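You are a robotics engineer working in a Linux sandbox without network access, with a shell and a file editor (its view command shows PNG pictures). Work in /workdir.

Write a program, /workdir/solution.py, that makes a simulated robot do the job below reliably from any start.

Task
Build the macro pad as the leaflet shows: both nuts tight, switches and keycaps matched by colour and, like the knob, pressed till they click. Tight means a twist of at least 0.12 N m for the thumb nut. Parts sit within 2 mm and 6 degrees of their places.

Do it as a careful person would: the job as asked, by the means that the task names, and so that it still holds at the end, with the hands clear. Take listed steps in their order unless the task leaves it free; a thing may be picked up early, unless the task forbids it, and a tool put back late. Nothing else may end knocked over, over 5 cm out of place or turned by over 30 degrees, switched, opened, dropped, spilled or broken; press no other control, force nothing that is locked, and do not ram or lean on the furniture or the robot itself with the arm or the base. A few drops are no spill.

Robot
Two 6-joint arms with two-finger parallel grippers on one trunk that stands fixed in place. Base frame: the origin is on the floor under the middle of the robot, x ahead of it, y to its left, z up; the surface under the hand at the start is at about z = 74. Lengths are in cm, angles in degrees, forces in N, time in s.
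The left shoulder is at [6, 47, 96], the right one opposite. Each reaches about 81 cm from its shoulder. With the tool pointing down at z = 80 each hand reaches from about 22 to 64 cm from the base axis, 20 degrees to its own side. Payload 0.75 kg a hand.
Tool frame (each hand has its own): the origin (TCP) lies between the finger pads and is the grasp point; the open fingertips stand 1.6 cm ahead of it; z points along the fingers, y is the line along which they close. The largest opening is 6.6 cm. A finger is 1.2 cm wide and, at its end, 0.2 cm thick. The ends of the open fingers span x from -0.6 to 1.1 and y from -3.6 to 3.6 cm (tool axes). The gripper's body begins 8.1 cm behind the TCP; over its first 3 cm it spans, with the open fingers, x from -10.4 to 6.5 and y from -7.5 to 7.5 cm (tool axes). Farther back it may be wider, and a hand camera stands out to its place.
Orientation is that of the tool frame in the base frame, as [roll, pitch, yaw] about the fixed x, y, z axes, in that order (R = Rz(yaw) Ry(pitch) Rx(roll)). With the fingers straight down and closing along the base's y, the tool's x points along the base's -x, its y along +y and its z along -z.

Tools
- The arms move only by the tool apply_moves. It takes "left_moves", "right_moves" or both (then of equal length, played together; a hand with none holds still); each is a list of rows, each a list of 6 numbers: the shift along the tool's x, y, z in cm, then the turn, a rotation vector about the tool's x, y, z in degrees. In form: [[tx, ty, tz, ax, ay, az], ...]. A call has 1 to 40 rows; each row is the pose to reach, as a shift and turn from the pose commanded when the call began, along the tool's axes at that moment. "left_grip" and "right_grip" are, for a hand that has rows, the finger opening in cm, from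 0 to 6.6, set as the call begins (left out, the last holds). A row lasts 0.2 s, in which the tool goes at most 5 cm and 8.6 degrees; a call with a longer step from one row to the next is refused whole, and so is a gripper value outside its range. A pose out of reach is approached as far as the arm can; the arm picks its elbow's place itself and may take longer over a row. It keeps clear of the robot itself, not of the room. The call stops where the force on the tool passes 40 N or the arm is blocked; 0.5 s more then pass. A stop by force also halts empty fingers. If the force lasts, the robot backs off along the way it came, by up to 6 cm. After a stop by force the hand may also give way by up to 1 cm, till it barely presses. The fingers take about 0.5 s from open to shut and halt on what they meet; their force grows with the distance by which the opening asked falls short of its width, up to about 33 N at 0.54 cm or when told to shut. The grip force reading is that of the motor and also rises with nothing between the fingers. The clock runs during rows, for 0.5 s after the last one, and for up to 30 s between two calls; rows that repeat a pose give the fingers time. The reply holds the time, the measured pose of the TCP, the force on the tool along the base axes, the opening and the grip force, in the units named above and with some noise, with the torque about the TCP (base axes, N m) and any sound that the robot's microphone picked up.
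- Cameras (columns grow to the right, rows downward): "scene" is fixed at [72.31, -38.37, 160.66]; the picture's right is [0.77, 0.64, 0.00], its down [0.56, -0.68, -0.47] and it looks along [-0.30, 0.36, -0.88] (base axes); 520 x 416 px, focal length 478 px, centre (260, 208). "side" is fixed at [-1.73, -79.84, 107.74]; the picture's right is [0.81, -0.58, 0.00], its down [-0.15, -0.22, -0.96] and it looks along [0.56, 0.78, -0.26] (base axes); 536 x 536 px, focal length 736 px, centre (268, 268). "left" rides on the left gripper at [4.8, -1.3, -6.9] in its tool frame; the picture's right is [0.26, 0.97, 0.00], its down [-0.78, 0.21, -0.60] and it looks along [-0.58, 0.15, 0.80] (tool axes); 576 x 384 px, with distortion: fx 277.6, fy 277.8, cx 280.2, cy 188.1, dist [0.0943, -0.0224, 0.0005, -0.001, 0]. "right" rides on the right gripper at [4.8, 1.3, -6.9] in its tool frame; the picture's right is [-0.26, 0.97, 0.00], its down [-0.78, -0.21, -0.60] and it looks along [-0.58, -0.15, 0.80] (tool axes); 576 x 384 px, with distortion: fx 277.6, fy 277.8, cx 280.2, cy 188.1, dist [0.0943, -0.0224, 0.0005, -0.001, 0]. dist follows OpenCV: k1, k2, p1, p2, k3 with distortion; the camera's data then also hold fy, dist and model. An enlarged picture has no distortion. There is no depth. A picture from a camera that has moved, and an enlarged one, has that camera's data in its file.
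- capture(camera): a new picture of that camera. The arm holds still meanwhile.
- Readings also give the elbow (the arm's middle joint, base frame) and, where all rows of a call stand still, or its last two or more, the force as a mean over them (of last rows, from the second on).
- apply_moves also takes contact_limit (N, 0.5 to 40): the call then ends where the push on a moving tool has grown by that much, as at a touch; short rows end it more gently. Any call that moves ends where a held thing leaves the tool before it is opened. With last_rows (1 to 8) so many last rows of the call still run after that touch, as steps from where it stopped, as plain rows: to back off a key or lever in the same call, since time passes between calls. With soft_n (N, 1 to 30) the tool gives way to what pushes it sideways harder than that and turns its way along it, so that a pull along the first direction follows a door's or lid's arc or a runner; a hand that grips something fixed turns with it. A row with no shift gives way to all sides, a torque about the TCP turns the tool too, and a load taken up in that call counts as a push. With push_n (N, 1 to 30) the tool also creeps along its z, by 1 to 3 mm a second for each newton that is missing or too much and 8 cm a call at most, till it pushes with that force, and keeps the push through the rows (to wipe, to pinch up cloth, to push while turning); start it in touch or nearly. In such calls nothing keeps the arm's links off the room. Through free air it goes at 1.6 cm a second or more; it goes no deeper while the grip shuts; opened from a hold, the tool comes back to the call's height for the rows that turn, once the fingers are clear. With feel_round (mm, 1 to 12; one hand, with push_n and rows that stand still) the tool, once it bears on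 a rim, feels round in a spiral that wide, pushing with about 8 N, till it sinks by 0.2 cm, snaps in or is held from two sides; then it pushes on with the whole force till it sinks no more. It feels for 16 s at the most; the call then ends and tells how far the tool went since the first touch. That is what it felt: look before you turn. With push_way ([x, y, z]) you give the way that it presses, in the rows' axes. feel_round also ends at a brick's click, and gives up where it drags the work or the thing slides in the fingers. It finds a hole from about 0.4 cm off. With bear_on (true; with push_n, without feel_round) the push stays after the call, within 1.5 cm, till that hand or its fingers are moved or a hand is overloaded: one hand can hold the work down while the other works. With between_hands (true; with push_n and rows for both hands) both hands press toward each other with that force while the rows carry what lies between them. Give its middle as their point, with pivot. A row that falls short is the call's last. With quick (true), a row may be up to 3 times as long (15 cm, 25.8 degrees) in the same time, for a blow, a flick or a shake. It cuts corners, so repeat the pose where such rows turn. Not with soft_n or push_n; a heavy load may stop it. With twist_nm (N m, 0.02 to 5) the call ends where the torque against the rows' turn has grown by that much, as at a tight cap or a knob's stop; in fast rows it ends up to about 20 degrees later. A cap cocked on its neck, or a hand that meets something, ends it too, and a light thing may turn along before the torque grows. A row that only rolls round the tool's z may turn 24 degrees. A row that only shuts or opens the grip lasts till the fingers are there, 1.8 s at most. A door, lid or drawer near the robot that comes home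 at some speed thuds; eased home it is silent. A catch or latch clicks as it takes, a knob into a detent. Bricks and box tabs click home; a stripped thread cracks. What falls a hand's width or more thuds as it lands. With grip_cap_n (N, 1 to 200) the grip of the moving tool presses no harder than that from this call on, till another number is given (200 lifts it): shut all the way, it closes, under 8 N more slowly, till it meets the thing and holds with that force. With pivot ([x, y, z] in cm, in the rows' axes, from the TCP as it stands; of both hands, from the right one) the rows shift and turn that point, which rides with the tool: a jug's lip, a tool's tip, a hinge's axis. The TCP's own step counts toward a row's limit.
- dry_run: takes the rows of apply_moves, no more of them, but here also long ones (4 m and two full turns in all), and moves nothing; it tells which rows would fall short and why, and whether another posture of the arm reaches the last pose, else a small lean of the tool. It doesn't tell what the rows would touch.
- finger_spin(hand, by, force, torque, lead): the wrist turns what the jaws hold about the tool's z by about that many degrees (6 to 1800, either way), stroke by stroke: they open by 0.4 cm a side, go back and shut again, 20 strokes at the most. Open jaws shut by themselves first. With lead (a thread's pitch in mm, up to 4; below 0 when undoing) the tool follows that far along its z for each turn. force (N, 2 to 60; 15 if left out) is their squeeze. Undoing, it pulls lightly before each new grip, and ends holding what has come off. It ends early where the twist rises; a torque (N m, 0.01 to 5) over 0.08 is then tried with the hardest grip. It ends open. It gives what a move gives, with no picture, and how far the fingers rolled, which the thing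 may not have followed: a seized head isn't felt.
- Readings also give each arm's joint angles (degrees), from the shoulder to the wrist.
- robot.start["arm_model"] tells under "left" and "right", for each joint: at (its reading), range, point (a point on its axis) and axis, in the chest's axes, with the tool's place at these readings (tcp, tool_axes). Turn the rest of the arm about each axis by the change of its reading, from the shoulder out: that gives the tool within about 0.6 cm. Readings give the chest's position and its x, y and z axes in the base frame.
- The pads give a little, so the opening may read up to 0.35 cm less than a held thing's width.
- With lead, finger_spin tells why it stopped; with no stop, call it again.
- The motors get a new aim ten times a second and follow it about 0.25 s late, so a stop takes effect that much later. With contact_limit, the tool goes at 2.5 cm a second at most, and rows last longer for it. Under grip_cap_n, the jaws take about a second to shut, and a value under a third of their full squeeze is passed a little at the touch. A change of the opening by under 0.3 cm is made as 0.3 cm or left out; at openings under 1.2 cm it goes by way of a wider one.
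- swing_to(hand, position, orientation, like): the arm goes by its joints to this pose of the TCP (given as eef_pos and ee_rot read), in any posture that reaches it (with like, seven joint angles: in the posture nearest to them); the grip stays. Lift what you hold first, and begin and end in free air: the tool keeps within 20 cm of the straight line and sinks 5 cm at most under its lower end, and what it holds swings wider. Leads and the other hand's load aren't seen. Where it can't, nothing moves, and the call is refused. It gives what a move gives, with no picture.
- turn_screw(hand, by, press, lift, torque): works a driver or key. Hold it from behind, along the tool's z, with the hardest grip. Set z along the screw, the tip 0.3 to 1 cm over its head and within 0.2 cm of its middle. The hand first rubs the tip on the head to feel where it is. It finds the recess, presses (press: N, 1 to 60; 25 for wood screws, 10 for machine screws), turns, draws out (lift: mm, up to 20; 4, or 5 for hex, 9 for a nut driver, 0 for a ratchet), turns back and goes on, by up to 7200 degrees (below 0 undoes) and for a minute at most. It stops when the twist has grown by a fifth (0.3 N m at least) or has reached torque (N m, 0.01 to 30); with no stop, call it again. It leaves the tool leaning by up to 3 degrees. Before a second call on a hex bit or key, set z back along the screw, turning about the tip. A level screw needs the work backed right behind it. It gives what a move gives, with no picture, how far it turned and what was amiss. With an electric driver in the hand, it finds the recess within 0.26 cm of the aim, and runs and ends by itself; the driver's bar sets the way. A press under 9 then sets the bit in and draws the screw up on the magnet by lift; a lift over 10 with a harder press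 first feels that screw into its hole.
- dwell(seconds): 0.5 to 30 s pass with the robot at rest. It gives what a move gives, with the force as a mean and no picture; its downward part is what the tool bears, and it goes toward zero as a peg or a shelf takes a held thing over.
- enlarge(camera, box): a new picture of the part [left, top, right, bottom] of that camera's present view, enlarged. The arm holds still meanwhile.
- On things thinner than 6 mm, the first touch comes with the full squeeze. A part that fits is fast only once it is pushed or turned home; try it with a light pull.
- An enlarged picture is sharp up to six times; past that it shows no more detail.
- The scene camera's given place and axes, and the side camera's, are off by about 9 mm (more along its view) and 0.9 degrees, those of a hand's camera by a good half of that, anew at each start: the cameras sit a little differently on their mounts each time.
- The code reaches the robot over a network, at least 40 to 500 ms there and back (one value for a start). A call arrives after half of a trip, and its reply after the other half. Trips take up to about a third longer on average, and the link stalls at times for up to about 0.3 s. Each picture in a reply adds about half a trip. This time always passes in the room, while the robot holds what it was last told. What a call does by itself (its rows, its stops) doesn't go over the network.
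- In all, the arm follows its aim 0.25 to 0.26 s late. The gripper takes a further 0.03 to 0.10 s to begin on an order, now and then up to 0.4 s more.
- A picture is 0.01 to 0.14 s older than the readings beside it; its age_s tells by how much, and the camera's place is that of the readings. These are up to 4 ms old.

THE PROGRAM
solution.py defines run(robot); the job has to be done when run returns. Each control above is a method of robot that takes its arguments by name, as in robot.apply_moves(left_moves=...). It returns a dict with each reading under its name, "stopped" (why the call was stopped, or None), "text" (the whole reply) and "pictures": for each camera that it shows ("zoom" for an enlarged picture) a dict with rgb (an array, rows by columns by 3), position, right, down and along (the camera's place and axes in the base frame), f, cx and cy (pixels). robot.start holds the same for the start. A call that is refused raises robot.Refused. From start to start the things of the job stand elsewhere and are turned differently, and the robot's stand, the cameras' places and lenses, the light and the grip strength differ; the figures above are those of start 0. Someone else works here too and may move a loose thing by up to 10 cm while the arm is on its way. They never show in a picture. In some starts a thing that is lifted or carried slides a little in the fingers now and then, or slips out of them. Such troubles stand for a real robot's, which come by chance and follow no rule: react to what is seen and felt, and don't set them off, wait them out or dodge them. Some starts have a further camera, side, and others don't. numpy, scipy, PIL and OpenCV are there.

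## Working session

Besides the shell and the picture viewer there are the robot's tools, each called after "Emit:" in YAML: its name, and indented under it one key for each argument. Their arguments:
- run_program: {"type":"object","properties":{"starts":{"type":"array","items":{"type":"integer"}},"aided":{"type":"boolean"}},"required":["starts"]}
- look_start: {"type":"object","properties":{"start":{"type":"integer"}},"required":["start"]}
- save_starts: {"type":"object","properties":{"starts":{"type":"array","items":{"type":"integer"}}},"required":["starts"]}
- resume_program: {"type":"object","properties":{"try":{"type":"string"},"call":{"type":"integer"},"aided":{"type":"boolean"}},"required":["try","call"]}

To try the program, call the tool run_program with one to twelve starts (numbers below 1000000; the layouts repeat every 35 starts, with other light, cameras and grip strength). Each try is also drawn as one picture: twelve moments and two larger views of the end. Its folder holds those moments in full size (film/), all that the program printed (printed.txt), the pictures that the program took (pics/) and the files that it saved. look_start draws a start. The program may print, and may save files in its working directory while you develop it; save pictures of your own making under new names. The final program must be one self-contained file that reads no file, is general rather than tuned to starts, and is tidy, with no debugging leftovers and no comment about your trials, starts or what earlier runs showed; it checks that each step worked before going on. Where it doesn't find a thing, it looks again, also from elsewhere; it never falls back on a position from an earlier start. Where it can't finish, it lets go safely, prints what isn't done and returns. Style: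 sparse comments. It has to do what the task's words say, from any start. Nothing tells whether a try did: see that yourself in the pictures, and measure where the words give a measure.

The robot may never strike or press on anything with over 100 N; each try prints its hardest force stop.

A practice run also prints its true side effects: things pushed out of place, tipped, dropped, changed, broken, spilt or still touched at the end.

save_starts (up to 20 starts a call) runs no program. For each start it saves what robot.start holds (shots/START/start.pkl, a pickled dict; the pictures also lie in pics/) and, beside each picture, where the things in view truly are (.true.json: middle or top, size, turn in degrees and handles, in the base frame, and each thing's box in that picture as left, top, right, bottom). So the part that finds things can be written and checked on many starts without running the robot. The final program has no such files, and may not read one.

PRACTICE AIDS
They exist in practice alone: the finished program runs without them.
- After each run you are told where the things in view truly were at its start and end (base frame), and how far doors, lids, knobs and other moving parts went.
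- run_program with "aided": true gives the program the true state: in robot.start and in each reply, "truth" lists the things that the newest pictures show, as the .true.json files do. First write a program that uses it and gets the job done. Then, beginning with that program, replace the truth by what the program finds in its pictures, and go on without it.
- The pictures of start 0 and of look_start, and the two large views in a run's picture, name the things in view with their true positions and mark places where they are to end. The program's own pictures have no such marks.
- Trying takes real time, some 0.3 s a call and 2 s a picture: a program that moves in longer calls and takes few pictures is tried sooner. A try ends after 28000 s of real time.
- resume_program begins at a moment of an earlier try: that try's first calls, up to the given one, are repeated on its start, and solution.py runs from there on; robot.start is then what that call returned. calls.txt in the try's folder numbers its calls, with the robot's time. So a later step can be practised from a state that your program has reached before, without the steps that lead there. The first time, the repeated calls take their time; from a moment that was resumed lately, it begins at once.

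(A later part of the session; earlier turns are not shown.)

Emit:
run_program:
  starts: [0,1,2,4,5,6,8,15]

```text
start 0: the program ran to its end; ended at 2543 s after 1568 calls; force stops 0; side effects: none; picture: runs/033_start0/film.png
truly, at the start (base frame, cm): macro pad case middle [53.7, -0.1, 75.6], turned -90.0 degrees; circuit board middle [40.5, 14.5, 76.4], turned -151.0 degrees; switch plate middle [49.5, 21.2, 75.5], turned -79.0 degrees; thumb nut middle [38.1, -16.1, 74.5], turned 19.0 degrees; thumb nut middle [44.8, 3.1, 74.5], turned -123.0 degrees; pad switch middle [36.9, -4.0, 74.8], turned 94.0 degrees; pad switch middle [33.4, -11.2, 74.8], turned -12.0 degrees; pad switch middle [37.4, -19.8, 74.8], turned 108.0 degrees; pad switch middle [28.1, -28.8, 74.8], turned 131.0 degrees; pad switch middle [46.0, -18.9, 74.8], turned -119.0 degrees; pad switch middle [38.4, -11.8, 74.8], turned -106.0 degrees; pad switch middle [42.9, -22.5, 74.8], turned -66.0 degrees; pad keycap middle [43.6, -8.2, 74.6], turned -169.0 degrees; pad keycap middle [53.5, -17.5, 74.6], turned -151.0 degrees; pad keycap middle [49.8, -24.3, 74.6], turned -92.0 degrees; pad keycap middle [51.7, -28.2, 74.6], turned -98.0 degrees
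truly, at the end (base frame, cm): macro pad case middle [32.7, 7.4, 75.6], turned -35.0 degrees; circuit board middle [32.8, 7.7, 76.5], turned -35.0 degrees; switch plate middle [32.6, 7.4, 76.0], turned -35.0 degrees; thumb nut middle [37.9, 3.8, 76.8], turned 39.0 degrees; thumb nut middle [27.4, 11.1, 76.8], turned 179.0 degrees; pad switch middle [28.5, 8.3, 76.6], turned 54.0 degrees; pad switch middle [30.4, 10.9, 76.6], turned -35.0 degrees; pad switch middle [34.9, 3.8, 76.6], turned 145.0 degrees; pad switch middle [30.7, 6.8, 76.6], turned 55.0 degrees; pad switch middle [34.6, 8.0, 76.6], turned -125.0 degrees; pad switch middle [32.8, 5.3, 76.6], turned -125.0 degrees; pad switch middle [32.5, 9.4, 76.6], turned -35.0 degrees; pad keycap middle [43.6, -8.2, 74.6], turned -169.0 degrees; pad keycap middle [34.6, 8.0, 77.5], turned -125.0 degrees; pad keycap middle [49.8, -24.3, 74.6], turned -92.0 degrees; pad keycap middle [51.7, -28.2, 74.6], turned -98.0 degrees
the board: the board cannot be got hold of [179]
the board: the board cannot be got hold of [217]
the board: the board cannot be got hold of [255]
the board: the board cannot be got hold of [293]
the board: the board cannot be got hold of [331]
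nut 2: row 1 steps farther than a row can; nothing moved [648]
nut 2: row 1 steps farther than a row can; nothing moved [690]
the blue switch: the blue switch lies askew in the fingers [1065]
the orange cap: the cap is not in its place [1271]
the orange cap: the cap does not click home [1336]
the orange cap: the cap does not click home [1398]
the orange cap: the cap does not click home [1460]
the orange cap: the cap does not click home [1522]
the orange cap: the cap is not in its place [1565]
FAILED the orange cap
cpu 85 real 2656

start 1: the program ran to its end; ended at 2430 s after 1296 calls; force stops 0; side effects: none; picture: runs/033_start1/film.png
truly, at the start (base frame, cm): macro pad case middle [46.1, 14.9, 75.6], turned -92.0 degrees; circuit board middle [38.8, 38.8, 76.3], turned 58.0 degrees; switch plate middle [47.7, 45.8, 75.5], turned -53.0 degrees; thumb nut middle [51.2, 29.0, 74.5], turned -119.0 degrees; thumb nut middle [31.7, 26.9, 74.5], turned -142.0 degrees; pad switch middle [32.2, 21.7, 74.8], turned -150.0 degrees; pad switch middle [36.3, 8.2, 74.8], turned -160.0 degrees; pad switch middle [23.3, 2.1, 74.8], turned 102.0 degrees; pad switch middle [29.5, 2.0, 74.8], turned -113.0 degrees; pad switch middle [36.2, 3.6, 74.8], turned -64.0 degrees; pad switch middle [43.4, 0.3, 74.8], turned -108.0 degrees; pad switch middle [43.0, -9.4, 74.8], turned -73.0 degrees; pad keycap middle [48.6, 4.1, 74.6], turned -168.0 degrees; pad keycap middle [41.6, -3.3, 74.6], turned -102.0 degrees; pad keycap middle [50.6, -6.3, 74.6], turned 174.0 degrees; pad keycap middle [45.5, -18.2, 74.6], turned -83.0 degrees
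truly, at the end (base frame, cm): macro pad case middle [46.7, 14.7, 75.6], turned -102.0 degrees; circuit board middle [47.0, 14.6, 76.5], turned -103.0 degrees; switch plate middle [46.7, 14.6, 76.0], turned -102.0 degrees; thumb nut middle [45.3, 8.5, 76.8], turned -136.0 degrees; thumb nut middle [48.1, 21.0, 76.8], turned -158.0 degrees; pad switch middle [45.9, 18.8, 76.6], turned 167.0 degrees; pad switch middle [49.1, 18.1, 76.6], turned 168.0 degrees; pad switch middle [44.3, 11.2, 76.6], turned -12.0 degrees; pad switch middle [45.4, 16.3, 76.6], turned 168.0 degrees; pad switch middle [47.9, 13.0, 76.6], turned -102.0 degrees; pad switch middle [44.8, 13.7, 76.6], turned 168.0 degrees; pad switch middle [48.5, 15.6, 76.6], turned -12.0 degrees; pad keycap middle [44.8, 13.7, 77.5], turned 168.0 degrees; pad keycap middle [47.9, 13.0, 77.5], turned 168.0 degrees; pad keycap middle [45.4, 16.3, 77.5], turned 78.0 degrees; pad keycap middle [49.1, 18.1, 77.5], turned -102.0 degrees
nut 1: row 1 steps farther than a row can; nothing moved [241]
nut 1: row 1 steps farther than a row can; nothing moved [295]
nut 1: the nut is not between the fingers [350]
nut 2: row 1 steps farther than a row can; nothing moved [554]
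nut 2: row 1 steps farther than a row can; nothing moved [601]
cpu 40 real 2653

start 2: the program ran to its end; ended at 1451 s after 821 calls; force stops 0; side effects: none; picture: runs/033_start2/film.png
truly, at the start (base frame, cm): macro pad case middle [51.9, 11.2, 75.6], turned -91.0 degrees; circuit board middle [30.7, 8.7, 75.3], turned 61.0 degrees; switch plate middle [54.0, 28.3, 75.5], turned -92.0 degrees; thumb nut middle [41.6, 16.7, 74.5], turned 96.0 degrees; thumb nut middle [42.9, 9.4, 74.5], turned -58.0 degrees; pad switch middle [40.1, 2.7, 74.8], turned -173.0 degrees; pad switch middle [36.2, -4.4, 74.8], turned 39.0 degrees; pad switch middle [30.8, -1.3, 74.8], turned -119.0 degrees; pad switch middle [28.6, -10.7, 74.8], turned -52.0 degrees; pad switch middle [44.2, 5.3, 74.8], turned 153.0 degrees; pad switch middle [44.1, 1.0, 74.8], turned -111.0 degrees; pad switch middle [41.9, -8.3, 74.8], turned -87.0 degrees; pad keycap middle [43.6, -3.0, 74.6], turned -89.0 degrees; pad keycap middle [45.8, -10.6, 74.6], turned -177.0 degrees; pad keycap middle [42.9, -14.1, 74.6], turned -78.0 degrees; pad keycap middle [38.2, -8.9, 74.6], turned -98.0 degrees
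truly, at the end (base frame, cm): macro pad case middle [33.1, 21.6, 75.6], turned -99.0 degrees; circuit board middle [33.4, 21.6, 76.5], turned -99.0 degrees; switch plate middle [33.1, 21.7, 76.0], turned -99.0 degrees; thumb nut middle [32.1, 15.3, 76.8], turned 28.0 degrees; thumb nut middle [34.1, 28.0, 76.8], turned -119.0 degrees; pad switch middle [40.1, 2.7, 74.8], turned -173.0 degrees; pad switch middle [36.2, -4.4, 74.8], turned 39.0 degrees; pad switch middle [30.8, -1.3, 74.8], turned -119.0 degrees; pad switch middle [28.6, -10.7, 74.8], turned -52.0 degrees; pad switch middle [44.2, 5.3, 74.8], turned 153.0 degrees; pad switch middle [44.1, 1.0, 74.8], turned -111.0 degrees; pad switch middle [41.9, -8.3, 74.8], turned -87.0 degrees; pad keycap middle [43.6, -3.0, 74.6], turned -89.0 degrees; pad keycap middle [45.8, -10.6, 74.6], turned -177.0 degrees; pad keycap middle [42.9, -14.1, 74.6], turned -78.0 degrees; pad keycap middle [38.2, -8.9, 74.6], turned -98.0 degrees
nut 1: row 1 steps farther than a row can; nothing moved [324]
nut 2: row 1 steps farther than a row can; nothing moved [507]
nut 2: row 1 steps farther than a row can; nothing moved [558]
nut 2: row 1 steps farther than a row can; nothing moved [666]
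nut 2: stopped in row 2 (left hand): the held thing left the tool; the commanded pose is now the  [686]
nut 2: row 1 steps farther than a row can; nothing moved [699]
nut 2: row 1 steps farther than a row can; nothing moved [814]
FAILED nut 2
^^^^^^^^^^^^^^^^^^^^^
  File "/workdir/src/f_move.py", line 88, in cross
    self.check(arm.follow(up + across + down, grip=grip))
    ~~~~~~~~~~^^^^^^^^^^^^^^^^^^^^^^^^^^^^^^^^^^^^^^^^^^^
  File "/workdir/src/f_move.py", line 92, in check
    raise Trouble(reply['stopped'])
<run_path>.Trouble: stopped in row 17 (left hand): the held thing left the tool; the commanded pose is now the measured one

cpu 19 real 1887

start 4: the program ran to its end; ended at 943 s after 461 calls; force stops 0; side effects: pad plate is still touched; pad switch orange is still touched; picture: runs/033_start4/film.png
truly, at the start (base frame, cm): macro pad case middle [51.9, 19.6, 75.6], turned -110.0 degrees; circuit board middle [33.5, 33.4, 75.3], turned 172.0 degrees; switch plate middle [51.0, 38.3, 75.5], turned -85.0 degrees; thumb nut middle [42.6, 21.2, 74.5], turned -180.0 degrees; thumb nut middle [43.1, 13.5, 74.5], turned -38.0 degrees; pad switch middle [35.8, 8.8, 74.8], turned -103.0 degrees; pad switch middle [38.6, 2.2, 74.8], turned -118.0 degrees; pad switch middle [31.4, -8.9, 74.8], turned 126.0 degrees; pad switch middle [40.0, -5.2, 74.8], turned 57.0 degrees; pad switch middle [50.7, 6.1, 74.8], turned 63.0 degrees; pad switch middle [48.3, 2.5, 74.8], turned -102.0 degrees; pad switch middle [43.4, -2.4, 74.8], turned 94.0 degrees; pad keycap middle [55.3, 4.5, 74.6], turned -103.0 degrees; pad keycap middle [53.6, 0.8, 74.6], turned -94.0 degrees; pad keycap middle [62.3, -5.5, 74.6], turned -66.0 degrees; pad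 keycap middle [51.4, -14.5, 74.6], turned 124.0 degrees
truly, at the end (base frame, cm): macro pad case middle [52.0, 19.8, 75.6], turned -108.0 degrees; circuit board middle [52.3, 19.7, 76.5], turned -107.0 degrees; switch plate middle [52.0, 19.7, 76.0], turned -107.0 degrees; thumb nut middle [50.1, 13.6, 76.8], turned 154.0 degrees; thumb nut middle [54.0, 25.9, 76.8], turned -21.0 degrees; pad switch middle [35.8, 8.8, 74.8], turned -103.0 degrees; pad switch middle [38.6, 2.2, 74.8], turned -118.0 degrees; pad switch middle [31.4, -8.9, 74.8], turned 126.0 degrees; pad switch middle [40.0, -5.2, 74.8], turned 57.0 degrees; pad switch middle [53.2, 18.0, 76.6], turned -17.0 degrees; pad switch middle [48.3, 2.5, 74.8], turned -102.0 degrees; pad switch middle [53.9, 20.5, 76.6], turned 73.0 degrees; pad keycap middle [55.3, 4.5, 74.6], turned -103.0 degrees; pad keycap middle [53.6, 0.8, 74.6], turned -94.0 degrees; pad keycap middle [62.3, -5.5, 74.6], turned -66.0 degrees; pad keycap middle [51.4, -14.5, 74.6], turned 124.0 degrees
nut 1: row 1 steps farther than a row can; nothing moved [177]
nut 2: row 1 steps farther than a row can; nothing moved [284]
the orange switch: row 1 steps farther than a row can; nothing moved [452]
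the orange switch: row 1 steps farther than a row can; nothing moved [452]
the orange switch: row 1 steps farther than a row can; nothing moved [452]
the orange switch: row 1 steps farther than a row can; nothing moved [452]
the orange switch: row 1 steps farther than a row can; nothing moved [452]
the orange switch: row 1 steps farther than a row can; nothing moved [452]
FAILED the orange switch
 **options)
  File "<string>", line 18, in call
  File "/workdir/src/d_arm.py", line 52, in call
    reply = getattr(self.robot, name)(**arguments)
           ~~~~~~~~~~~~^^
Refused: row 1 steps farther than a row can; nothing moved

cpu 15 real 1158

start 5: the program ran to its end; ended at 1808 s after 1023 calls; force stops 0; side effects: none; picture: runs/033_start5/film.png
truly, at the start (base frame, cm): macro pad case middle [44.4, 3.0, 75.6], turned -99.0 degrees; circuit board middle [34.0, 9.4, 75.3], turned -108.0 degrees; switch plate middle [47.7, 29.0, 75.5], turned -77.0 degrees; thumb nut middle [44.3, 14.6, 74.5], turned 47.0 degrees; thumb nut middle [38.6, -8.3, 74.5], turned -85.0 degrees; pad switch middle [26.6, -2.2, 74.8], turned 75.0 degrees; pad switch middle [31.6, -9.3, 74.8], turned -97.0 degrees; pad switch middle [29.0, -14.6, 74.8], turned -56.0 degrees; pad switch middle [41.2, -16.8, 74.8], turned 26.0 degrees; pad switch middle [30.8, -3.6, 74.8], turned 57.0 degrees; pad switch middle [54.7, -8.7, 74.8], turned -115.0 degrees; pad switch middle [35.6, -17.0, 74.8], turned -95.0 degrees; pad keycap middle [36.7, -4.1, 74.6], turned -4.0 degrees; pad keycap middle [47.0, -8.7, 74.6], turned -103.0 degrees; pad keycap middle [41.5, -23.3, 74.6], turned -75.0 degrees; pad keycap middle [48.9, -22.3, 74.6], turned 11.0 degrees
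truly, at the end (base frame, cm): macro pad case middle [36.4, 8.1, 75.6], turned -138.0 degrees; circuit board middle [36.6, 7.9, 76.5], turned -138.0 degrees; switch plate middle [36.4, 8.0, 76.0], turned -138.0 degrees; thumb nut middle [41.1, 12.4, 76.8], turned 17.0 degrees; thumb nut middle [31.6, 3.7, 76.8], turned -146.0 degrees; pad switch middle [26.6, -2.2, 74.8], turned 75.0 degrees; pad switch middle [31.6, -9.3, 74.8], turned -97.0 degrees; pad switch middle [29.0, -14.6, 74.8], turned -56.0 degrees; pad switch middle [41.2, -16.8, 74.8], turned 26.0 degrees; pad switch middle [30.8, -3.6, 74.8], turned 57.0 degrees; pad switch middle [54.7, -8.7, 74.8], turned -115.0 degrees; pad switch middle [35.6, -17.0, 74.8], turned -95.0 degrees; pad keycap middle [36.7, -4.1, 74.6], turned -4.0 degrees; pad keycap middle [47.0, -8.7, 74.6], turned -103.0 degrees; pad keycap middle [41.5, -23.3, 74.6], turned -75.0 degrees; pad keycap middle [48.9, -22.3, 74.6], turned 11.0 degrees
nut 1: row 1 steps farther than a row can; nothing moved [225]
nut 1: stopped in row 3 (left hand): the held thing left the tool; the commanded pose is now the  [332]
nut 2: row 1 steps farther than a row can; nothing moved [455]
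nut 2: row 1 steps farther than a row can; nothing moved [473]
nut 2: the nut is not between the fingers [546]
nut 2: row 1 steps farther than a row can; nothing moved [740]
nut 2: the nut is not between the fingers [907]
nut 2: the nut cannot be got hold of [1018]
FAILED nut 2
cpu 29 real 2177

start 6: the program ran to its end; ended at 2060 s after 1161 calls; force stops 0; side effects: pad plate is still touched; pad knob is still touched; picture: runs/033_start6/film.png
truly, at the start (base frame, cm): macro pad case middle [54.9, 13.4, 75.6], turned -105.0 degrees; circuit board middle [40.5, 3.4, 75.3], turned 0.0 degrees; switch plate middle [48.9, 33.9, 75.5], turned -70.0 degrees; thumb nut middle [38.8, 20.1, 74.5], turned 65.0 degrees; thumb nut middle [43.8, 10.5, 74.5], turned -8.0 degrees; pad switch middle [27.9, 3.6, 74.8], turned 44.0 degrees; pad switch middle [32.1, 1.6, 74.8], turned 101.0 degrees; pad switch middle [27.5, -1.1, 74.8], turned 49.0 degrees; pad switch middle [45.6, -12.5, 74.8], turned 19.0 degrees; pad switch middle [43.0, -2.2, 74.8], turned -89.0 degrees; pad switch middle [50.3, -4.1, 74.8], turned -76.0 degrees; pad switch middle [50.9, -9.5, 74.8], turned -88.0 degrees; pad keycap middle [53.1, 1.6, 74.6], turned -45.0 degrees; pad keycap middle [49.2, 1.8, 74.6], turned -67.0 degrees; pad keycap middle [45.8, -7.8, 74.6], turned 142.0 degrees; pad keycap middle [46.8, -21.9, 74.6], turned 85.0 degrees
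truly, at the end (base frame, cm): macro pad case middle [47.0, 17.3, 75.6], turned -167.0 degrees; circuit board middle [47.0, 17.1, 76.5], turned -167.0 degrees; switch plate middle [47.0, 17.4, 76.0], turned -167.0 degrees; thumb nut middle [40.8, 15.9, 76.8], turned 40.0 degrees; thumb nut middle [53.3, 18.8, 76.8], turned -22.0 degrees; pad switch middle [50.4, 19.8, 76.6], turned 103.0 degrees; pad switch middle [51.1, 16.7, 76.6], turned -167.0 degrees; pad switch middle [42.8, 18.1, 76.6], turned 103.0 degrees; pad switch middle [47.9, 19.2, 76.6], turned 103.0 degrees; pad switch middle [46.1, 15.5, 76.6], turned -167.0 degrees; pad switch middle [45.4, 18.7, 76.6], turned 13.0 degrees; pad switch middle [48.6, 16.1, 76.6], turned -77.0 degrees; pad keycap middle [45.4, 18.7, 77.5], turned 13.0 degrees; pad keycap middle [46.1, 15.5, 77.5], turned 12.0 degrees; pad keycap middle [47.9, 19.2, 77.5], turned -167.0 degrees; pad keycap middle [51.1, 16.7, 77.5], turned -167.0 degrees
nut 1: row 1 steps farther than a row can; nothing moved [233]
nut 1: row 1 steps farther than a row can; nothing moved [250]
nut 1: row 1 steps farther than a row can; nothing moved [272]
nut 2: row 1 steps farther than a row can; nothing moved [372]
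nut 2: the nut is not between the fingers [441]
the knob: row 1 steps farther than a row can; nothing moved [1150]
the knob: row 1 steps farther than a row can; nothing moved [1150]
the knob: row 1 steps farther than a row can; nothing moved [1150]
the knob: row 1 steps farther than a row can; nothing moved [1150]
the knob: row 1 steps farther than a row can; nothing moved [1150]
the knob: row 1 steps farther than a row can; nothing moved [1150]
FAILED the knob
 **options)
  File "<string>", line 18, in call
  File "/workdir/src/d_arm.py", line 52, in call
    reply = getattr(self.robot, name)(**arguments)
           ~~~~~~~~~~~~^^
Refused: row 1 steps farther than a row can; nothing moved

cpu 38 real 2333

start 8: the program ran to its end; ended at 2194 s after 1364 calls; force stops 0; side effects: pad plate is still touched; pad knob is still touched; picture: runs/033_start8/film.png
truly, at the start (base frame, cm): macro pad case middle [48.8, 15.9, 75.6], turned -104.0 degrees; circuit board middle [37.0, 16.1, 75.9], turned -99.0 degrees; switch plate middle [44.7, 34.0, 75.5], turned -88.0 degrees; thumb nut middle [35.2, 21.2, 74.5], turned 47.0 degrees; thumb nut middle [35.2, 3.7, 74.5], turned -76.0 degrees; pad switch middle [40.5, 2.1, 74.8], turned -111.0 degrees; pad switch middle [37.3, -12.6, 74.8], turned 3.0 degrees; pad switch middle [31.9, -17.5, 74.8], turned 0.0 degrees; pad switch middle [40.7, 7.7, 74.8], turned -70.0 degrees; pad switch middle [37.5, -2.5, 74.8], turned -91.0 degrees; pad switch middle [42.4, -2.6, 74.8], turned -47.0 degrees; pad keycap middle [46.9, -0.6, 74.6], turned 139.0 degrees; pad keycap middle [42.3, -9.2, 74.6], turned -87.0 degrees; pad keycap middle [51.2, -11.1, 74.6], turned -108.0 degrees; pad keycap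 middle [54.7, -22.5, 74.6], turned 151.0 degrees; pad keycap middle [54.2, 2.1, 74.6], turned -175.0 degrees
truly, at the end (base frame, cm): macro pad case middle [47.6, 16.5, 75.6], turned -94.0 degrees; circuit board middle [47.9, 16.5, 76.5], turned -94.0 degrees; switch plate middle [47.6, 16.4, 76.0], turned -93.0 degrees; thumb nut middle [47.2, 10.1, 76.8], turned 39.0 degrees; thumb nut middle [48.0, 22.8, 76.8], turned -62.0 degrees; pad switch middle [46.3, 20.4, 76.6], turned 177.0 degrees; pad switch middle [45.8, 12.6, 76.6], turned -3.0 degrees; pad switch middle [46.1, 17.8, 76.6], turned 177.0 degrees; pad switch middle [49.2, 15.0, 76.6], turned -93.0 degrees; pad switch middle [46.0, 15.2, 76.6], turned -4.0 degrees; pad switch middle [49.3, 17.6, 76.6], turned -93.0 degrees; pad keycap middle [46.0, 15.2, 77.5], turned 87.0 degrees; pad keycap middle [49.2, 15.0, 77.5], turned -93.0 degrees; pad keycap middle [46.1, 17.8, 77.5], turned 177.0 degrees; pad keycap middle [49.5, 20.2, 77.5], turned -3.0 degrees; pad keycap middle [49.3, 17.6, 77.5], turned 87.0 degrees
nut 2: row 1 steps farther than a row can; nothing moved [373]
the pink cap: the cap cannot be got hold of [1040]
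the knob: row 1 steps farther than a row can; nothing moved [1356]
the knob: row 1 steps farther than a row can; nothing moved [1356]
the knob: row 1 steps farther than a row can; nothing moved [1356]
the knob: row 1 steps farther than a row can; nothing moved [1356]
the knob: row 1 steps farther than a row can; nothing moved [1356]
the knob: row 1 steps farther than a row can; nothing moved [1356]
FAILED the knob
 **options)
  File "<string>", line 18, in call
  File "/workdir/src/d_arm.py", line 52, in call
    reply = getattr(self.robot, name)(**arguments)
           ~~~~~~~~~~~~^^
Refused: row 1 steps farther than a row can; nothing moved

cpu 52 real 2375

start 15: the program ran to its end; ended at 7631 s after 4540 calls; force stops 0; side effects: none; picture: runs/033_start15/film.png
truly, at the start (base frame, cm): macro pad case middle [50.0, 5.6, 75.6], turned -82.0 degrees; circuit board middle [39.5, 2.9, 75.3], turned 72.0 degrees; switch plate middle [49.7, 31.1, 75.5], turned -105.0 degrees; thumb nut middle [41.2, 21.6, 74.5], turned 165.0 degrees; thumb nut middle [33.3, 5.8, 74.5], turned -77.0 degrees; pad switch middle [29.9, 1.4, 74.8], turned 120.0 degrees; pad switch middle [33.7, -5.7, 74.8], turned -96.0 degrees; pad switch middle [38.4, -5.5, 74.8], turned -82.0 degrees; pad switch middle [33.0, -23.7, 74.8], turned 47.0 degrees; pad switch middle [44.1, -10.6, 74.8], turned -164.0 degrees; pad switch middle [59.2, -4.0, 74.8], turned -50.0 degrees; pad switch middle [43.2, -15.8, 74.8], turned -92.0 degrees; pad keycap middle [49.4, -9.0, 74.6], turned -111.0 degrees; pad keycap middle [45.3, -6.8, 74.6], turned -142.0 degrees; pad keycap middle [55.2, -6.0, 74.6], turned -69.0 degrees; pad keycap middle [46.1, -24.3, 74.6], turned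 -80.0 degrees
truly, at the end (base frame, cm): macro pad case middle [41.6, 12.5, 75.6], turned -123.0 degrees; circuit board middle [41.8, 12.3, 76.5], turned -123.0 degrees; switch plate middle [41.6, 12.4, 76.0], turned -123.0 degrees; thumb nut middle [45.1, 17.9, 76.8], turned 119.0 degrees; thumb nut middle [38.0, 7.2, 76.8], turned -113.0 degrees; pad switch middle [29.9, 1.4, 74.8], turned 120.0 degrees; pad switch middle [45.0, 14.8, 76.6], turned -123.0 degrees; pad switch middle [25.9, -0.2, 74.8], turned -23.0 degrees; pad switch middle [33.0, -23.7, 74.8], turned 47.0 degrees; pad switch middle [42.2, 10.5, 76.6], turned -123.0 degrees; pad switch middle [59.2, -4.0, 74.8], turned -50.0 degrees; pad switch middle [43.6, 12.7, 76.6], turned -33.0 degrees; pad keycap middle [49.4, -9.0, 74.6], turned -111.0 degrees; pad keycap middle [45.3, -6.8, 74.6], turned -142.0 degrees; pad keycap middle [55.2, -6.0, 74.6], turned -69.0 degrees; pad keycap middle [46.1, -24.3, 74.6], turned -80.0 degrees
nut 1: row 1 steps farther than a row can; nothing moved [409]
nut 1: row 1 steps farther than a row can; nothing moved [537]
nut 1: row 1 steps farther than a row can; nothing moved [604]
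nut 1: stopped in row 3 (left hand): the held thing left the tool; the commanded pose is now the  [705]
nut 1: row 1 steps farther than a row can; nothing moved [905]
nut 2: row 1 steps farther than a row can; nothing moved [988]
nut 2: row 1 steps farther than a row can; nothing moved [1005]
nut 2: row 1 steps farther than a row can; nothing moved [1239]
nut 2: the nut is not on its stud [1480]
nut 2: stopped in row 3 (left hand): the held thing left the tool; the commanded pose is now the  [1597]
the pink switch: the switch cannot be got hold of [2182]
the pink switch: the switch cannot be got hold of [2652]
the pink switch: the switch cannot be got hold of [3122]
the pink switch: the switch cannot be got hold of [3592]
the pink switch: the switch cannot be got hold of [4062]
the pink switch: the switch cannot be got hold of [4532]
FAILED the pink switch
cpu 320 real 6724
```

```bash
cd /workdir; for s in 1 2 5; do echo == $s; grep -E 'STROKE|INSPECT nut|>> recover|OFFER nut' runs/033_start$s/log.txt | cut -c1-120 | awk '{printf "%s |", $0; if(NR%2==0)print ""}' | sed 's/   */ /g' | head -40; done
```

```text
== 1
 OFFER nut 0 0.43 [-0.08 -0.03 -0.43] [-0.09 -0.12 -0.01] | INSPECT nut 0.79 [-0.04 0.04 0.48 -0.42 -0.08 0.09] True |
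 STROKE -120 False [-0.02 -0.09 0.04] [0.] | STROKE -120 False [0.11 0.07 0.06] [0.] |
 STROKE -120 False [ 0.05 -0.02 0.07] [0.] | INSPECT nut 0.75 [-0.06 0.02 0.29 -0.11 -0.03 -0.17] True |
 STROKE -120 False [-0.09 -0.16 0.1 ] [0.] | STROKE -120 False [-0.02 -0.06 0.07] [0.] |
 STROKE -120 False [-0.1 -0.17 0.09] [0.] | INSPECT nut 0.76 [-0.06 0.02 0.1 -0.07 -0.03 -0.17] True |
 STROKE -120 False [0.19 0.08 0.04] [0.] | STROKE -120 False [0.12 0.13 0.05] [0.] |
 STROKE -1 True [-0.01 -0.06 0.21] [0. 0.19 0.19 0.19 0.21 0.1 0.13 0.26 0.2 0.23 0.14 0.1 0.21] | INSPECT nut 0.8 [-0.05 0.04 -0.02 -0.56 -0.68 -0.22] True |
>> recover [641] | INSPECT nut 0.83 [-0.06 0.04 -0. -0.56 -0.01 0.02] True |
 INSPECT nut 0.83 [-0.06 0.04 -0. -0.61 -0.04 0.02] True | STROKE 56 True [0.05 0. 0.14] [0. 0.24 0.22 0.17 0.11 0.09 0.2 0.2 0.21 0.19 0.08 0.12 0.14] |
 STROKE 54 True [0.07 0.12 0.21] [0. 0.19 0.18 0.2 0.12 0.13 0.23 0.26 0.18 0.19 0.12 0.13 0.21] |>> recover [758] |
 INSPECT nut 0.84 [-0.06 0.04 -0.01 -0.56 -0.01 0.07] True | INSPECT nut 0.83 [-0.06 0.04 -0. -0.5 -0.03 -0.05] True |
 STROKE 23 True [-0.14 -0.09 0.26] [0. 0.22 0.2 0.16 0.06 0.18 0.2 0.19 0.2 0.12 0.17 0.14 0.26] | STROKE -33 True [0.12 0.13 0.09] [0. 0.13 0.13 0.05 0.13 0.11 0.05 0.06 0.1 0.08 0.11 0.09 0.09] |
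>> recover [885] | INSPECT nut 0.8 [-0.06 0.04 0. -0.77 -0.04 -0.03] True |
 INSPECT nut 0.81 [-0.06 0.04 0. -0.66 -0.03 0.21] True | STROKE 70 True [ 0. -0.06 0.2 ] [0. 0.24 0.23 0.17 0.1 0.13 0.2 0.25 0.18 0.18 0.11 0.11 0.2 ] |
 STROKE 71 True [ 0.02 -0.12 0.21] [0. 0.23 0.22 0.22 0.17 0.15 0.2 0.24 0.22 0.19 0.13 0.15 0.21] | STROKE 70 True [-0.2 -0.1 0.2] [0. 0.24 0.2 0.2 0.09 0.17 0.21 0.24 0.19 0.16 0.11 0.14 0.2 ] |
 INSPECT nut 0.8 [-0.05 0.04 0.05 -0.36 -0.55 -0.21] True | STROKE 73 True [-0.06 0. 0.19] [0. 0.15 0.23 0.18 0.16 0.13 0.22 0.22 0.19 0.12 0.16 0.1 0.19] |
 STROKE 71 True [-0.02 0.06 0.25] [0. 0.27 0.22 0.2 0.16 0.14 0.18 0.2 0.19 0.18 0.13 0.1 0.25] | STROKE 72 True [-0.09 0.01 0.2 ] [0. 0.23 0.22 0.2 0.11 0.1 0.16 0.2 0.2 0.21 0.1 0.15 0.2 ] |
 INSPECT nut 0.8 [-0.04 0.04 0.04 -0.35 -0.56 -0.2 ] True | STROKE 93 True [-0.02 0.06 0.25] [0. 0.23 0.2 0.1 0.13 0.12 0.26 0.25] |
 INSPECT nut 0.81 [-0.04 0.04 0.04 -0.42 -0.55 0.28] True | OFFER nut 0 0.47 [ 0.04 -0.04 -0.47] [ 0.24 -0.2 -0.07] |
 INSPECT nut 0.79 [-0.07 0. 0.47 -0.14 -0.5 0.12] True | STROKE -120 False [-0.1 -0.11 0.03] [0.] |
 STROKE -120 False [-0.1 -0.02 0.1 ] [0.] | STROKE -120 False [0.06 0.1 0.07] [0.] |
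 INSPECT nut 0.73 [-0.07 -0. 0.31 -0.05 -0.63 0.06] True | STROKE -120 False [0.12 0.08 0.09] [0.] |
>> recover [1335] | INSPECT nut 0.84 [-0.06 0. 0.22 -0.19 -0.27 -0.08] True |
 INSPECT nut 0.85 [-0.06 0. 0.22 -0.17 -0.3 -0.15] True | STROKE -120 False [0.02 0.05 0.09] [0.] |
 STROKE -119 False [0.06 0.16 0.1 ] [0.] | STROKE -120 False [-0.08 -0.05 0.06] [0.] |
 INSPECT nut 0.71 [-0.07 -0. 0.07 -0.02 -0.73 -0.06] True | STROKE -120 False [0.05 0.01 0.08] [0.] |
>> recover [1472] | INSPECT nut 0.83 [-0.06 0.01 0. -0.17 -0.37 -0.15] True |
 INSPECT nut 0.84 [-0.06 0. 0.01 -0.25 -0.4 0.09] True | STROKE -120 False [ 0.03 -0.04 0.16] [0.] |
 STROKE 92 True [-0.12 0.04 0.25] [0. 0.22 0.21 0.17 0.07 0.14 0.18 0.26 0.25] | INSPECT nut 0.8 [-0.05 0. 0.03 -0.2 -0.46 -0.1 ] True |
== 2
 OFFER nut 0 0.46 [-0.01 -0.03 -0.46] [ 0.06 -0.38 -0.07] | INSPECT nut 0.79 [ 0.04 0. 0.52 -0.21 0.55 -0.21] True |
 STROKE -119 False [0.01 0.04 0.14] [0.] | STROKE -120 False [-0.17 -0.06 0.07] [0.] |
 STROKE -120 False [ 0. -0.12 -0.01] [0.] | INSPECT nut 0.82 [ 0.04 -0. 0.32 0.14 0.22 -0.01] True |
 STROKE -120 False [-0.06 -0.04 0.06] [0.] | STROKE -120 False [-0.21 -0.08 0.06] [0.] |
 STROKE -120 False [ 0.11 -0.06 0.05] [0.] | INSPECT nut 0.81 [ 0.04 -0. 0.14 0.2 0.29 -0.29] True |
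 STROKE -119 False [0.12 0.15 0.1 ] [0.] | STROKE -120 False [0.12 0. 0.04] [0.] |
>> recover [712] | INSPECT nut 0.78 [ 0.02 -0.01 0.06 -0.27 0.63 -0.22] True |
 INSPECT nut 0.78 [ 0.02 -0.01 0.05 -0.26 0.58 -0.33] True | STROKE -20 True [ 0. -0.08 0.05] [0. 0.17 0.25 0.23 0.14 0.05 0.11 0.26 0.23 0.27 0.14 0.14 0.05] |
 STROKE 35 True [-0.04 -0.09 0.09] [0. 0.19 0.23 0.22 0.08 0.1 0.19 0.22 0.23 0.21 0.17 0.11 0.09] | STROKE 63 True [-0.07 0.06 0.11] [0. 0.25 0.22 0.13 0.11 0.06 0.18 0.24 0.19 0.18 0.13 0.09 0.11] |
 INSPECT nut 0.81 [ 0.04 -0.02 0.01 0.24 0.29 -0.18] True | STROKE 62 True [-0.04 0.05 0.23] [0. 0.2 0.25 0.2 0.07 0.13 0.18 0.22 0.22 0.14 0.12 0.09 0.23] |
 STROKE -159 False [0.13 0.04 0.21] [0. 0.2 0.23 0.2 0.1 0.08 0.11 0.2 0.21] | INSPECT nut 0.78 [ 0.04 -0. 0.04 0.35 0.29 0.11] True |
 OFFER nut 0 0.46 [-0.03 0.05 -0.46] [0.07 0.09 0.06] | INSPECT nut 0.83 [ 0.02 0.02 0.5 -0.12 0.34 0.13] True |
 STROKE -120 False [-0.08 -0.05 0.06] [0.] | STROKE -120 False [0.02 0.03 0.03] [0.] |
 STROKE -120 False [0.06 0.1 0.08] [0.] | INSPECT nut 0.81 [ 0.02 0.02 0.25 0.16 0.1 -0.26] True |
 STROKE -120 False [0.08 0.09 0.05] [0.] | STROKE -120 False [-0.13 -0.09 0.05] [0.] |
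 STROKE -120 False [-0.01 -0.07 0.07] [0.] | INSPECT nut 0.81 [ 0.01 0.02 0.09 0.06 -0.15 -0.03] True |
 STROKE -120 False [-0.1 -0.11 0.04] [0.] | STROKE -120 False [0.1 0.09 0.05] [0.] |
>> recover [1213] | INSPECT nut 0.79 [ 0.02 0.01 0.05 -0.16 0.38 0.36] True |
 INSPECT nut 0.8 [ 0.02 0.01 0.05 -0.13 0.43 0.39] True | STROKE -23 True [-0.12 -0.02 0.09] [0. 0.22 0.25 0.22 0.17 0.1 0.12 0.22 0.25 0.22 0.16 0.14 0.09] |
 STROKE 59 True [-0.1 0. 0.21] [0. 0.19 0.21 0.16 0.09 0.13 0.2 0.3 0.24 0.18 0.09 0.12 0.21] |>> recover [1331] |
 INSPECT nut 0.8 [ 0.02 0.02 0.04 -0.47 0.3 -0.14] True | INSPECT nut 0.81 [ 0.02 0.02 0.04 -0.36 0.32 0.18] True |
 STROKE 57 True [0.07 0.1 0.22] [0. 0.14 0.2 0.07 0.12 0.11 0.22 0.24 0.15 0.15 0.12 0.13 0.22] | STROKE 56 True [-0.07 -0.1 0.22] [0. 0.16 0.18 0.1 0.1 0.16 0.24 0.23 0.21 0.08 0.09 0.17 0.22] |
 STROKE 58 True [-0.01 0.05 0.15] [0. 0.2 0.22 0.14 0.1 0.07 0.15 0.22 0.17 0.13 0.14 0.13 0.15] | INSPECT nut 0.82 [ 0.03 0. 0.04 0.05 0.11 -0.3 ] True |
 STROKE 54 True [-0.01 -0.06 0.25] [0. 0.18 0.17 0.08 0.11 0.18 0.21 0.23 0.18 0.11 0.14 0.13 0.25] | STROKE 53 True [-0.01 0.13 0.27] [0. 0.19 0.18 0.12 0.07 0.14 0.23 0.21 0.17 0.14 0.15 0.09 0.27] |
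>> recover [1552] | INSPECT nut 0.79 [ 0.02 0.01 0.03 -0.06 0.4 -0.1 ] True |
 INSPECT nut 0.8 [0.02 0.02 0.03 0.04 0.41 0.12] True |>> recover [1590] |
 INSPECT nut 0.78 [ 0.02 0.01 0.04 -0.18 0.24 -0.23] True | INSPECT nut 0.79 [ 0.02 0.02 0.04 -0.11 0.22 -0.01] True |
>> recover [1610] | INSPECT nut 0.78 [ 0.02 0.02 0.05 -0.56 0.2 -0.62] True |
 INSPECT nut 0.79 [ 0.02 0.02 0.04 -0.45 0.18 -0.47] True | STROKE 78 True [-0.04 0.01 0.18] [0. 0.23 0.19 0.1 0.05 0.11 0.19 0.26 0.22 0.13 0.03 0.12 0.18] |
 STROKE 76 True [-0.11 -0.15 0.16] [0. 0.2 0.21 0.09 0.02 0.17 0.24 0.23 0.18 0.1 0.11 0.11 0.16] | STROKE 76 True [0.02 0.11 0.24] [0. 0.22 0.17 0.12 0.05 0.13 0.2 0.24 0.19 0.12 0.05 0.05 0.24] |
 INSPECT nut 0.8 [ 0.03 0.01 0.04 -0.17 -0.12 -0.33] True | STROKE -120 False [-0.19 -0.08 0.09] [0.] |
 STROKE 75 True [-0.08 -0.11 0.21] [0. 0.18 0.18 0.07 0.08 0.11 0.23 0.23 0.2 0.17 0.11 0.1 0.21] | STROKE 76 True [-0.02 0.07 0.22] [0. 0.21 0.18 0.17 0.1 0.11 0.16 0.29 0.17 0.16 0.12 0.1 0.22] |
 INSPECT nut 0.82 [ 0.03 0. 0.04 0.2 -0.22 -0.12] True |== 5
 OFFER nut 0 0.47 [ 0.07 -0.07 -0.47] [ 0.04 -0.34 -0.02] | INSPECT nut 0.82 [-0.02 -0.06 0.48 0.11 0.01 -0.17] True |
 STROKE -120 False [ 0.01 -0.03 0.06] [0.] | STROKE -120 False [0.14 0.09 0.06] [0.] |
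>> recover [432] | INSPECT nut 0.84 [-0.01 -0.01 0.38 0.14 -0.16 -0.1 ] True |
 INSPECT nut 0.84 [-0.01 -0.02 0.37 0.15 -0.21 0.05] True | STROKE -120 False [0.09 0.11 0.09] [0.] |
 STROKE -120 False [ 0.03 -0.01 0.09] [0.] | STROKE -120 False [0.09 0.08 0.07] [0.] |
 INSPECT nut 0.8 [-0.02 -0.02 0.18 -0.06 0.45 -0.05] True | STROKE -120 False [0.09 0.1 0.09] [0.] |
 STROKE -120 False [-0.01 -0.06 0.07] [0.] | STROKE -120 False [-0.05 -0.11 0.05] [0.] |
 INSPECT nut 0.81 [-0.02 -0.02 0.02 -0.02 0.53 0.07] True | STROKE -119 False [ 0.03 -0.02 0.15] [0.] |
 STROKE -120 False [0.06 0.12 0.12] [0.] | STROKE -119 False [-0.04 -0.03 0.14] [0.] |
 INSPECT nut 0.81 [-0.01 -0.04 -0.01 0.22 0.65 -0.37] True | STROKE 53 True [0.08 0.06 0.18] [0. 0.19 0.11 0.11 0.11 0.14 0.2 0.19 0.17 0.14 0.11 0.1 0.18] |
>> recover [774] | INSPECT nut 0.82 [-0.01 -0.04 -0. 0.29 0.69 -0.26] True |
 INSPECT nut 0.83 [-0.02 -0.04 0. 0.24 0.63 -0.18] True | STROKE 29 True [-0.04 -0.11 0.19] [0. 0.17 0.11 0.14 0.09 0.15 0.23 0.2 0.11 0.15 0.1 0.13 0.19] |
 STROKE -93 True [0.07 0.13 0.2 ] [0. 0.18 0.15 0.13 0.12 0.15 0.18 0.24 0.21 0.14 0.06 0.2 0.2 ] | INSPECT nut 0.88 [-0. -0.03 -0.04 0.26 0.68 -0.25] True |
 OFFER nut 0 0.44 [ 0.04 -0.04 -0.44] [ 0.12 -0.44 -0.05] | INSPECT nut 0.79 [-0.02 -0.08 0.48 0.35 -0.37 0.28] True |
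 STROKE -120 False [ 0.01 -0.05 0.03] [0.] | STROKE -120 False [-0.03 -0.07 0.07] [0.] |
 STROKE -120 False [ 0. -0.06 0.08] [0.] | INSPECT nut 0.82 [-0.03 -0.03 0.39 0.73 -0.56 -0.06] True |
 STROKE -120 False [ 0.04 -0.04 0.09] [0.] |>> recover [1050] |
 INSPECT nut 0.84 [-0.02 -0.05 0.28 0.26 -0.26 -0.18] True | INSPECT nut 0.84 [-0.02 -0.05 0.28 0.22 -0.3 -0.07] True |
 STROKE -120 False [-0.1 -0.08 0.05] [0.] |>> recover [1094] |
 INSPECT nut 0.84 [-0.02 -0.05 0.21 0.16 -0.25 0.15] True | INSPECT nut 0.83 [-0.02 -0.05 0.21 0.13 -0.2 0.13] True |
 STROKE -120 False [0.16 0.03 0.07] [0.] | STROKE -120 False [ 0.01 -0.09 0.05] [0.] |
 STROKE -120 False [0.09 0.07 0.08] [0.] | INSPECT nut 0.83 [-0.02 -0.03 0.09 0.58 -0.56 -0.09] True |
 STROKE -65 True [-0.16 0.01 0.14] [0. 0.2 0.18 0.18 0.19 0.1 0.15 0.24 0.21 0.08 0.16 0.22 0.14] | STROKE -47 True [-0.04 -0.02 0.06] [ 0. 0.01 -0.01 0.02 0.07 0.03 0.03 0.06 0.06 0.06 0.06 0.06 0.06] |
>> recover [1305] | INSPECT nut 0.77 [-0.08 0.04 -0.1 -1.03 -3.06 0.05] True |
 INSPECT nut 0.82 [-0. 0.03 0.04 -0.07 0.25 -0.19] True | STROKE 72 True [0. 0.01 0.17] [0. 0.26 0.18 0.16 0.04 0.13 0.14 0.17 0.18 0.15 0.04 0.09 0.17] |
 STROKE 70 True [-0.02 -0.03 0.19] [0. 0.19 0.17 0.09 0.08 0.15 0.2 0.13 0.2 0.13 0.05 0.11 0.19] | STROKE 72 True [-0.01 -0.02 0.19] [0. 0.21 0.14 0.15 0.11 0.1 0.17 0.19 0.15 0.18 0.16 0.12 0.19] |
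 INSPECT nut 0.82 [-0. 0.03 0.03 -0.03 0.12 -0.07] True | STROKE 72 True [0.07 0.15 0.16] [0. 0.16 0.22 0.12 0.13 0.09 0.13 0.18 0.17 0.16 0.15 0.09 0.16] |
 STROKE 70 True [-0.06 -0.06 0.19] [0. 0.24 0.21 0.12 0.1 0.15 0.22 0.23 0.22 0.16 0.09 0.14 0.19] | STROKE 67 True [-0.13 -0.1 0.22] [0. 0.23 0.11 0.16 0.1 0.13 0.18 0.21 0.17 0.12 0.1 0.17 0.22] |
 INSPECT nut 0.81 [-0.01 0.03 0.03 0.27 0.25 0.14] True | STROKE 69 True [-0.1 0.02 0.09] [0. 0.18 0.17 0.15 0.09 0.12 0.14 0.21 0.17 0.15 0.09 0.11 0.09] |
 STROKE 69 True [-0.02 0.04 0.17] [0. 0.23 0.18 0.16 0.1 0.16 0.16 0.24 0.19 0.13 0.13 0.09 0.17] | STROKE 66 True [-0.07 -0.06 0.21] [0. 0.2 0.14 0.13 0.1 0.15 0.23 0.18 0.2 0.1 0.07 0.14 0.21] |
 INSPECT nut 0.82 [-0.01 0.03 0.04 0.02 0.15 -0.03] True |>> recover [1679] |
 INSPECT nut 0.83 [-0. 0.03 0.03 -0.24 0.14 -0.27] True | INSPECT nut 0.83 [-0.01 0.04 0.03 -0.28 0.11 0.04] True |
 STROKE 66 True [ 0.03 -0.09 0.21] [0. 0.2 0.21 0.11 0.08 0.11 0.17 0.21 0.08 0.11 0.14 0.14 0.21] | STROKE 66 True [-0.05 -0.07 0.19] [0. 0.24 0.16 0.13 0.1 0.11 0.2 0.19 0.19 0.15 0.1 0.11 0.19] |
 STROKE 65 True [0.17 0.07 0.21] [0. 0.13 0.16 0.14 0.1 0.15 0.1 0.21 0.18 0.14 0.08 0.15 0.21] | INSPECT nut 0.81 [-0.01 0.03 0.05 0.08 0.16 -0.34] True |
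 STROKE 65 True [-0.04 -0.05 0.15] [0. 0.19 0.11 0.11 0.12 0.1 0.2 0.14 0.16 0.11 0.07 0.12 0.15] | STROKE -57 True [-0.04 -0.08 0.23] [0. 0.19 0.15 0.16 0.12 0.18 0.23 0.26 0.19 0.15 0.14 0.16 0.23] |
 STROKE 63 True [-0.05 -0.03 0.19] [0. 0.2 0.16 0.14 0.1 0.12 0.25 0.18 0.12 0.12 0.06 0.16 0.19] | INSPECT nut 0.82 [-0.01 0.03 0.04 0.2 0.16 -0.03] True |
 STROKE 66 True [-0.06 0.04 0.21] [0. 0.26 0.15 0.16 0.11 0.09 0.18 0.27 0.2 0.15 0.14 0.09 0.21] | STROKE -32 True [0.02 0.05 0.04] [0. 0.03 0.05 0.05 0.08 0.07 0.02 0.09 0.09 0.03 0.01 0.07 0.04] |
>> recover [2036] | INSPECT nut 0.08 [-0. 0. -0.06 -1.17 0.4 -0.12] False |
```

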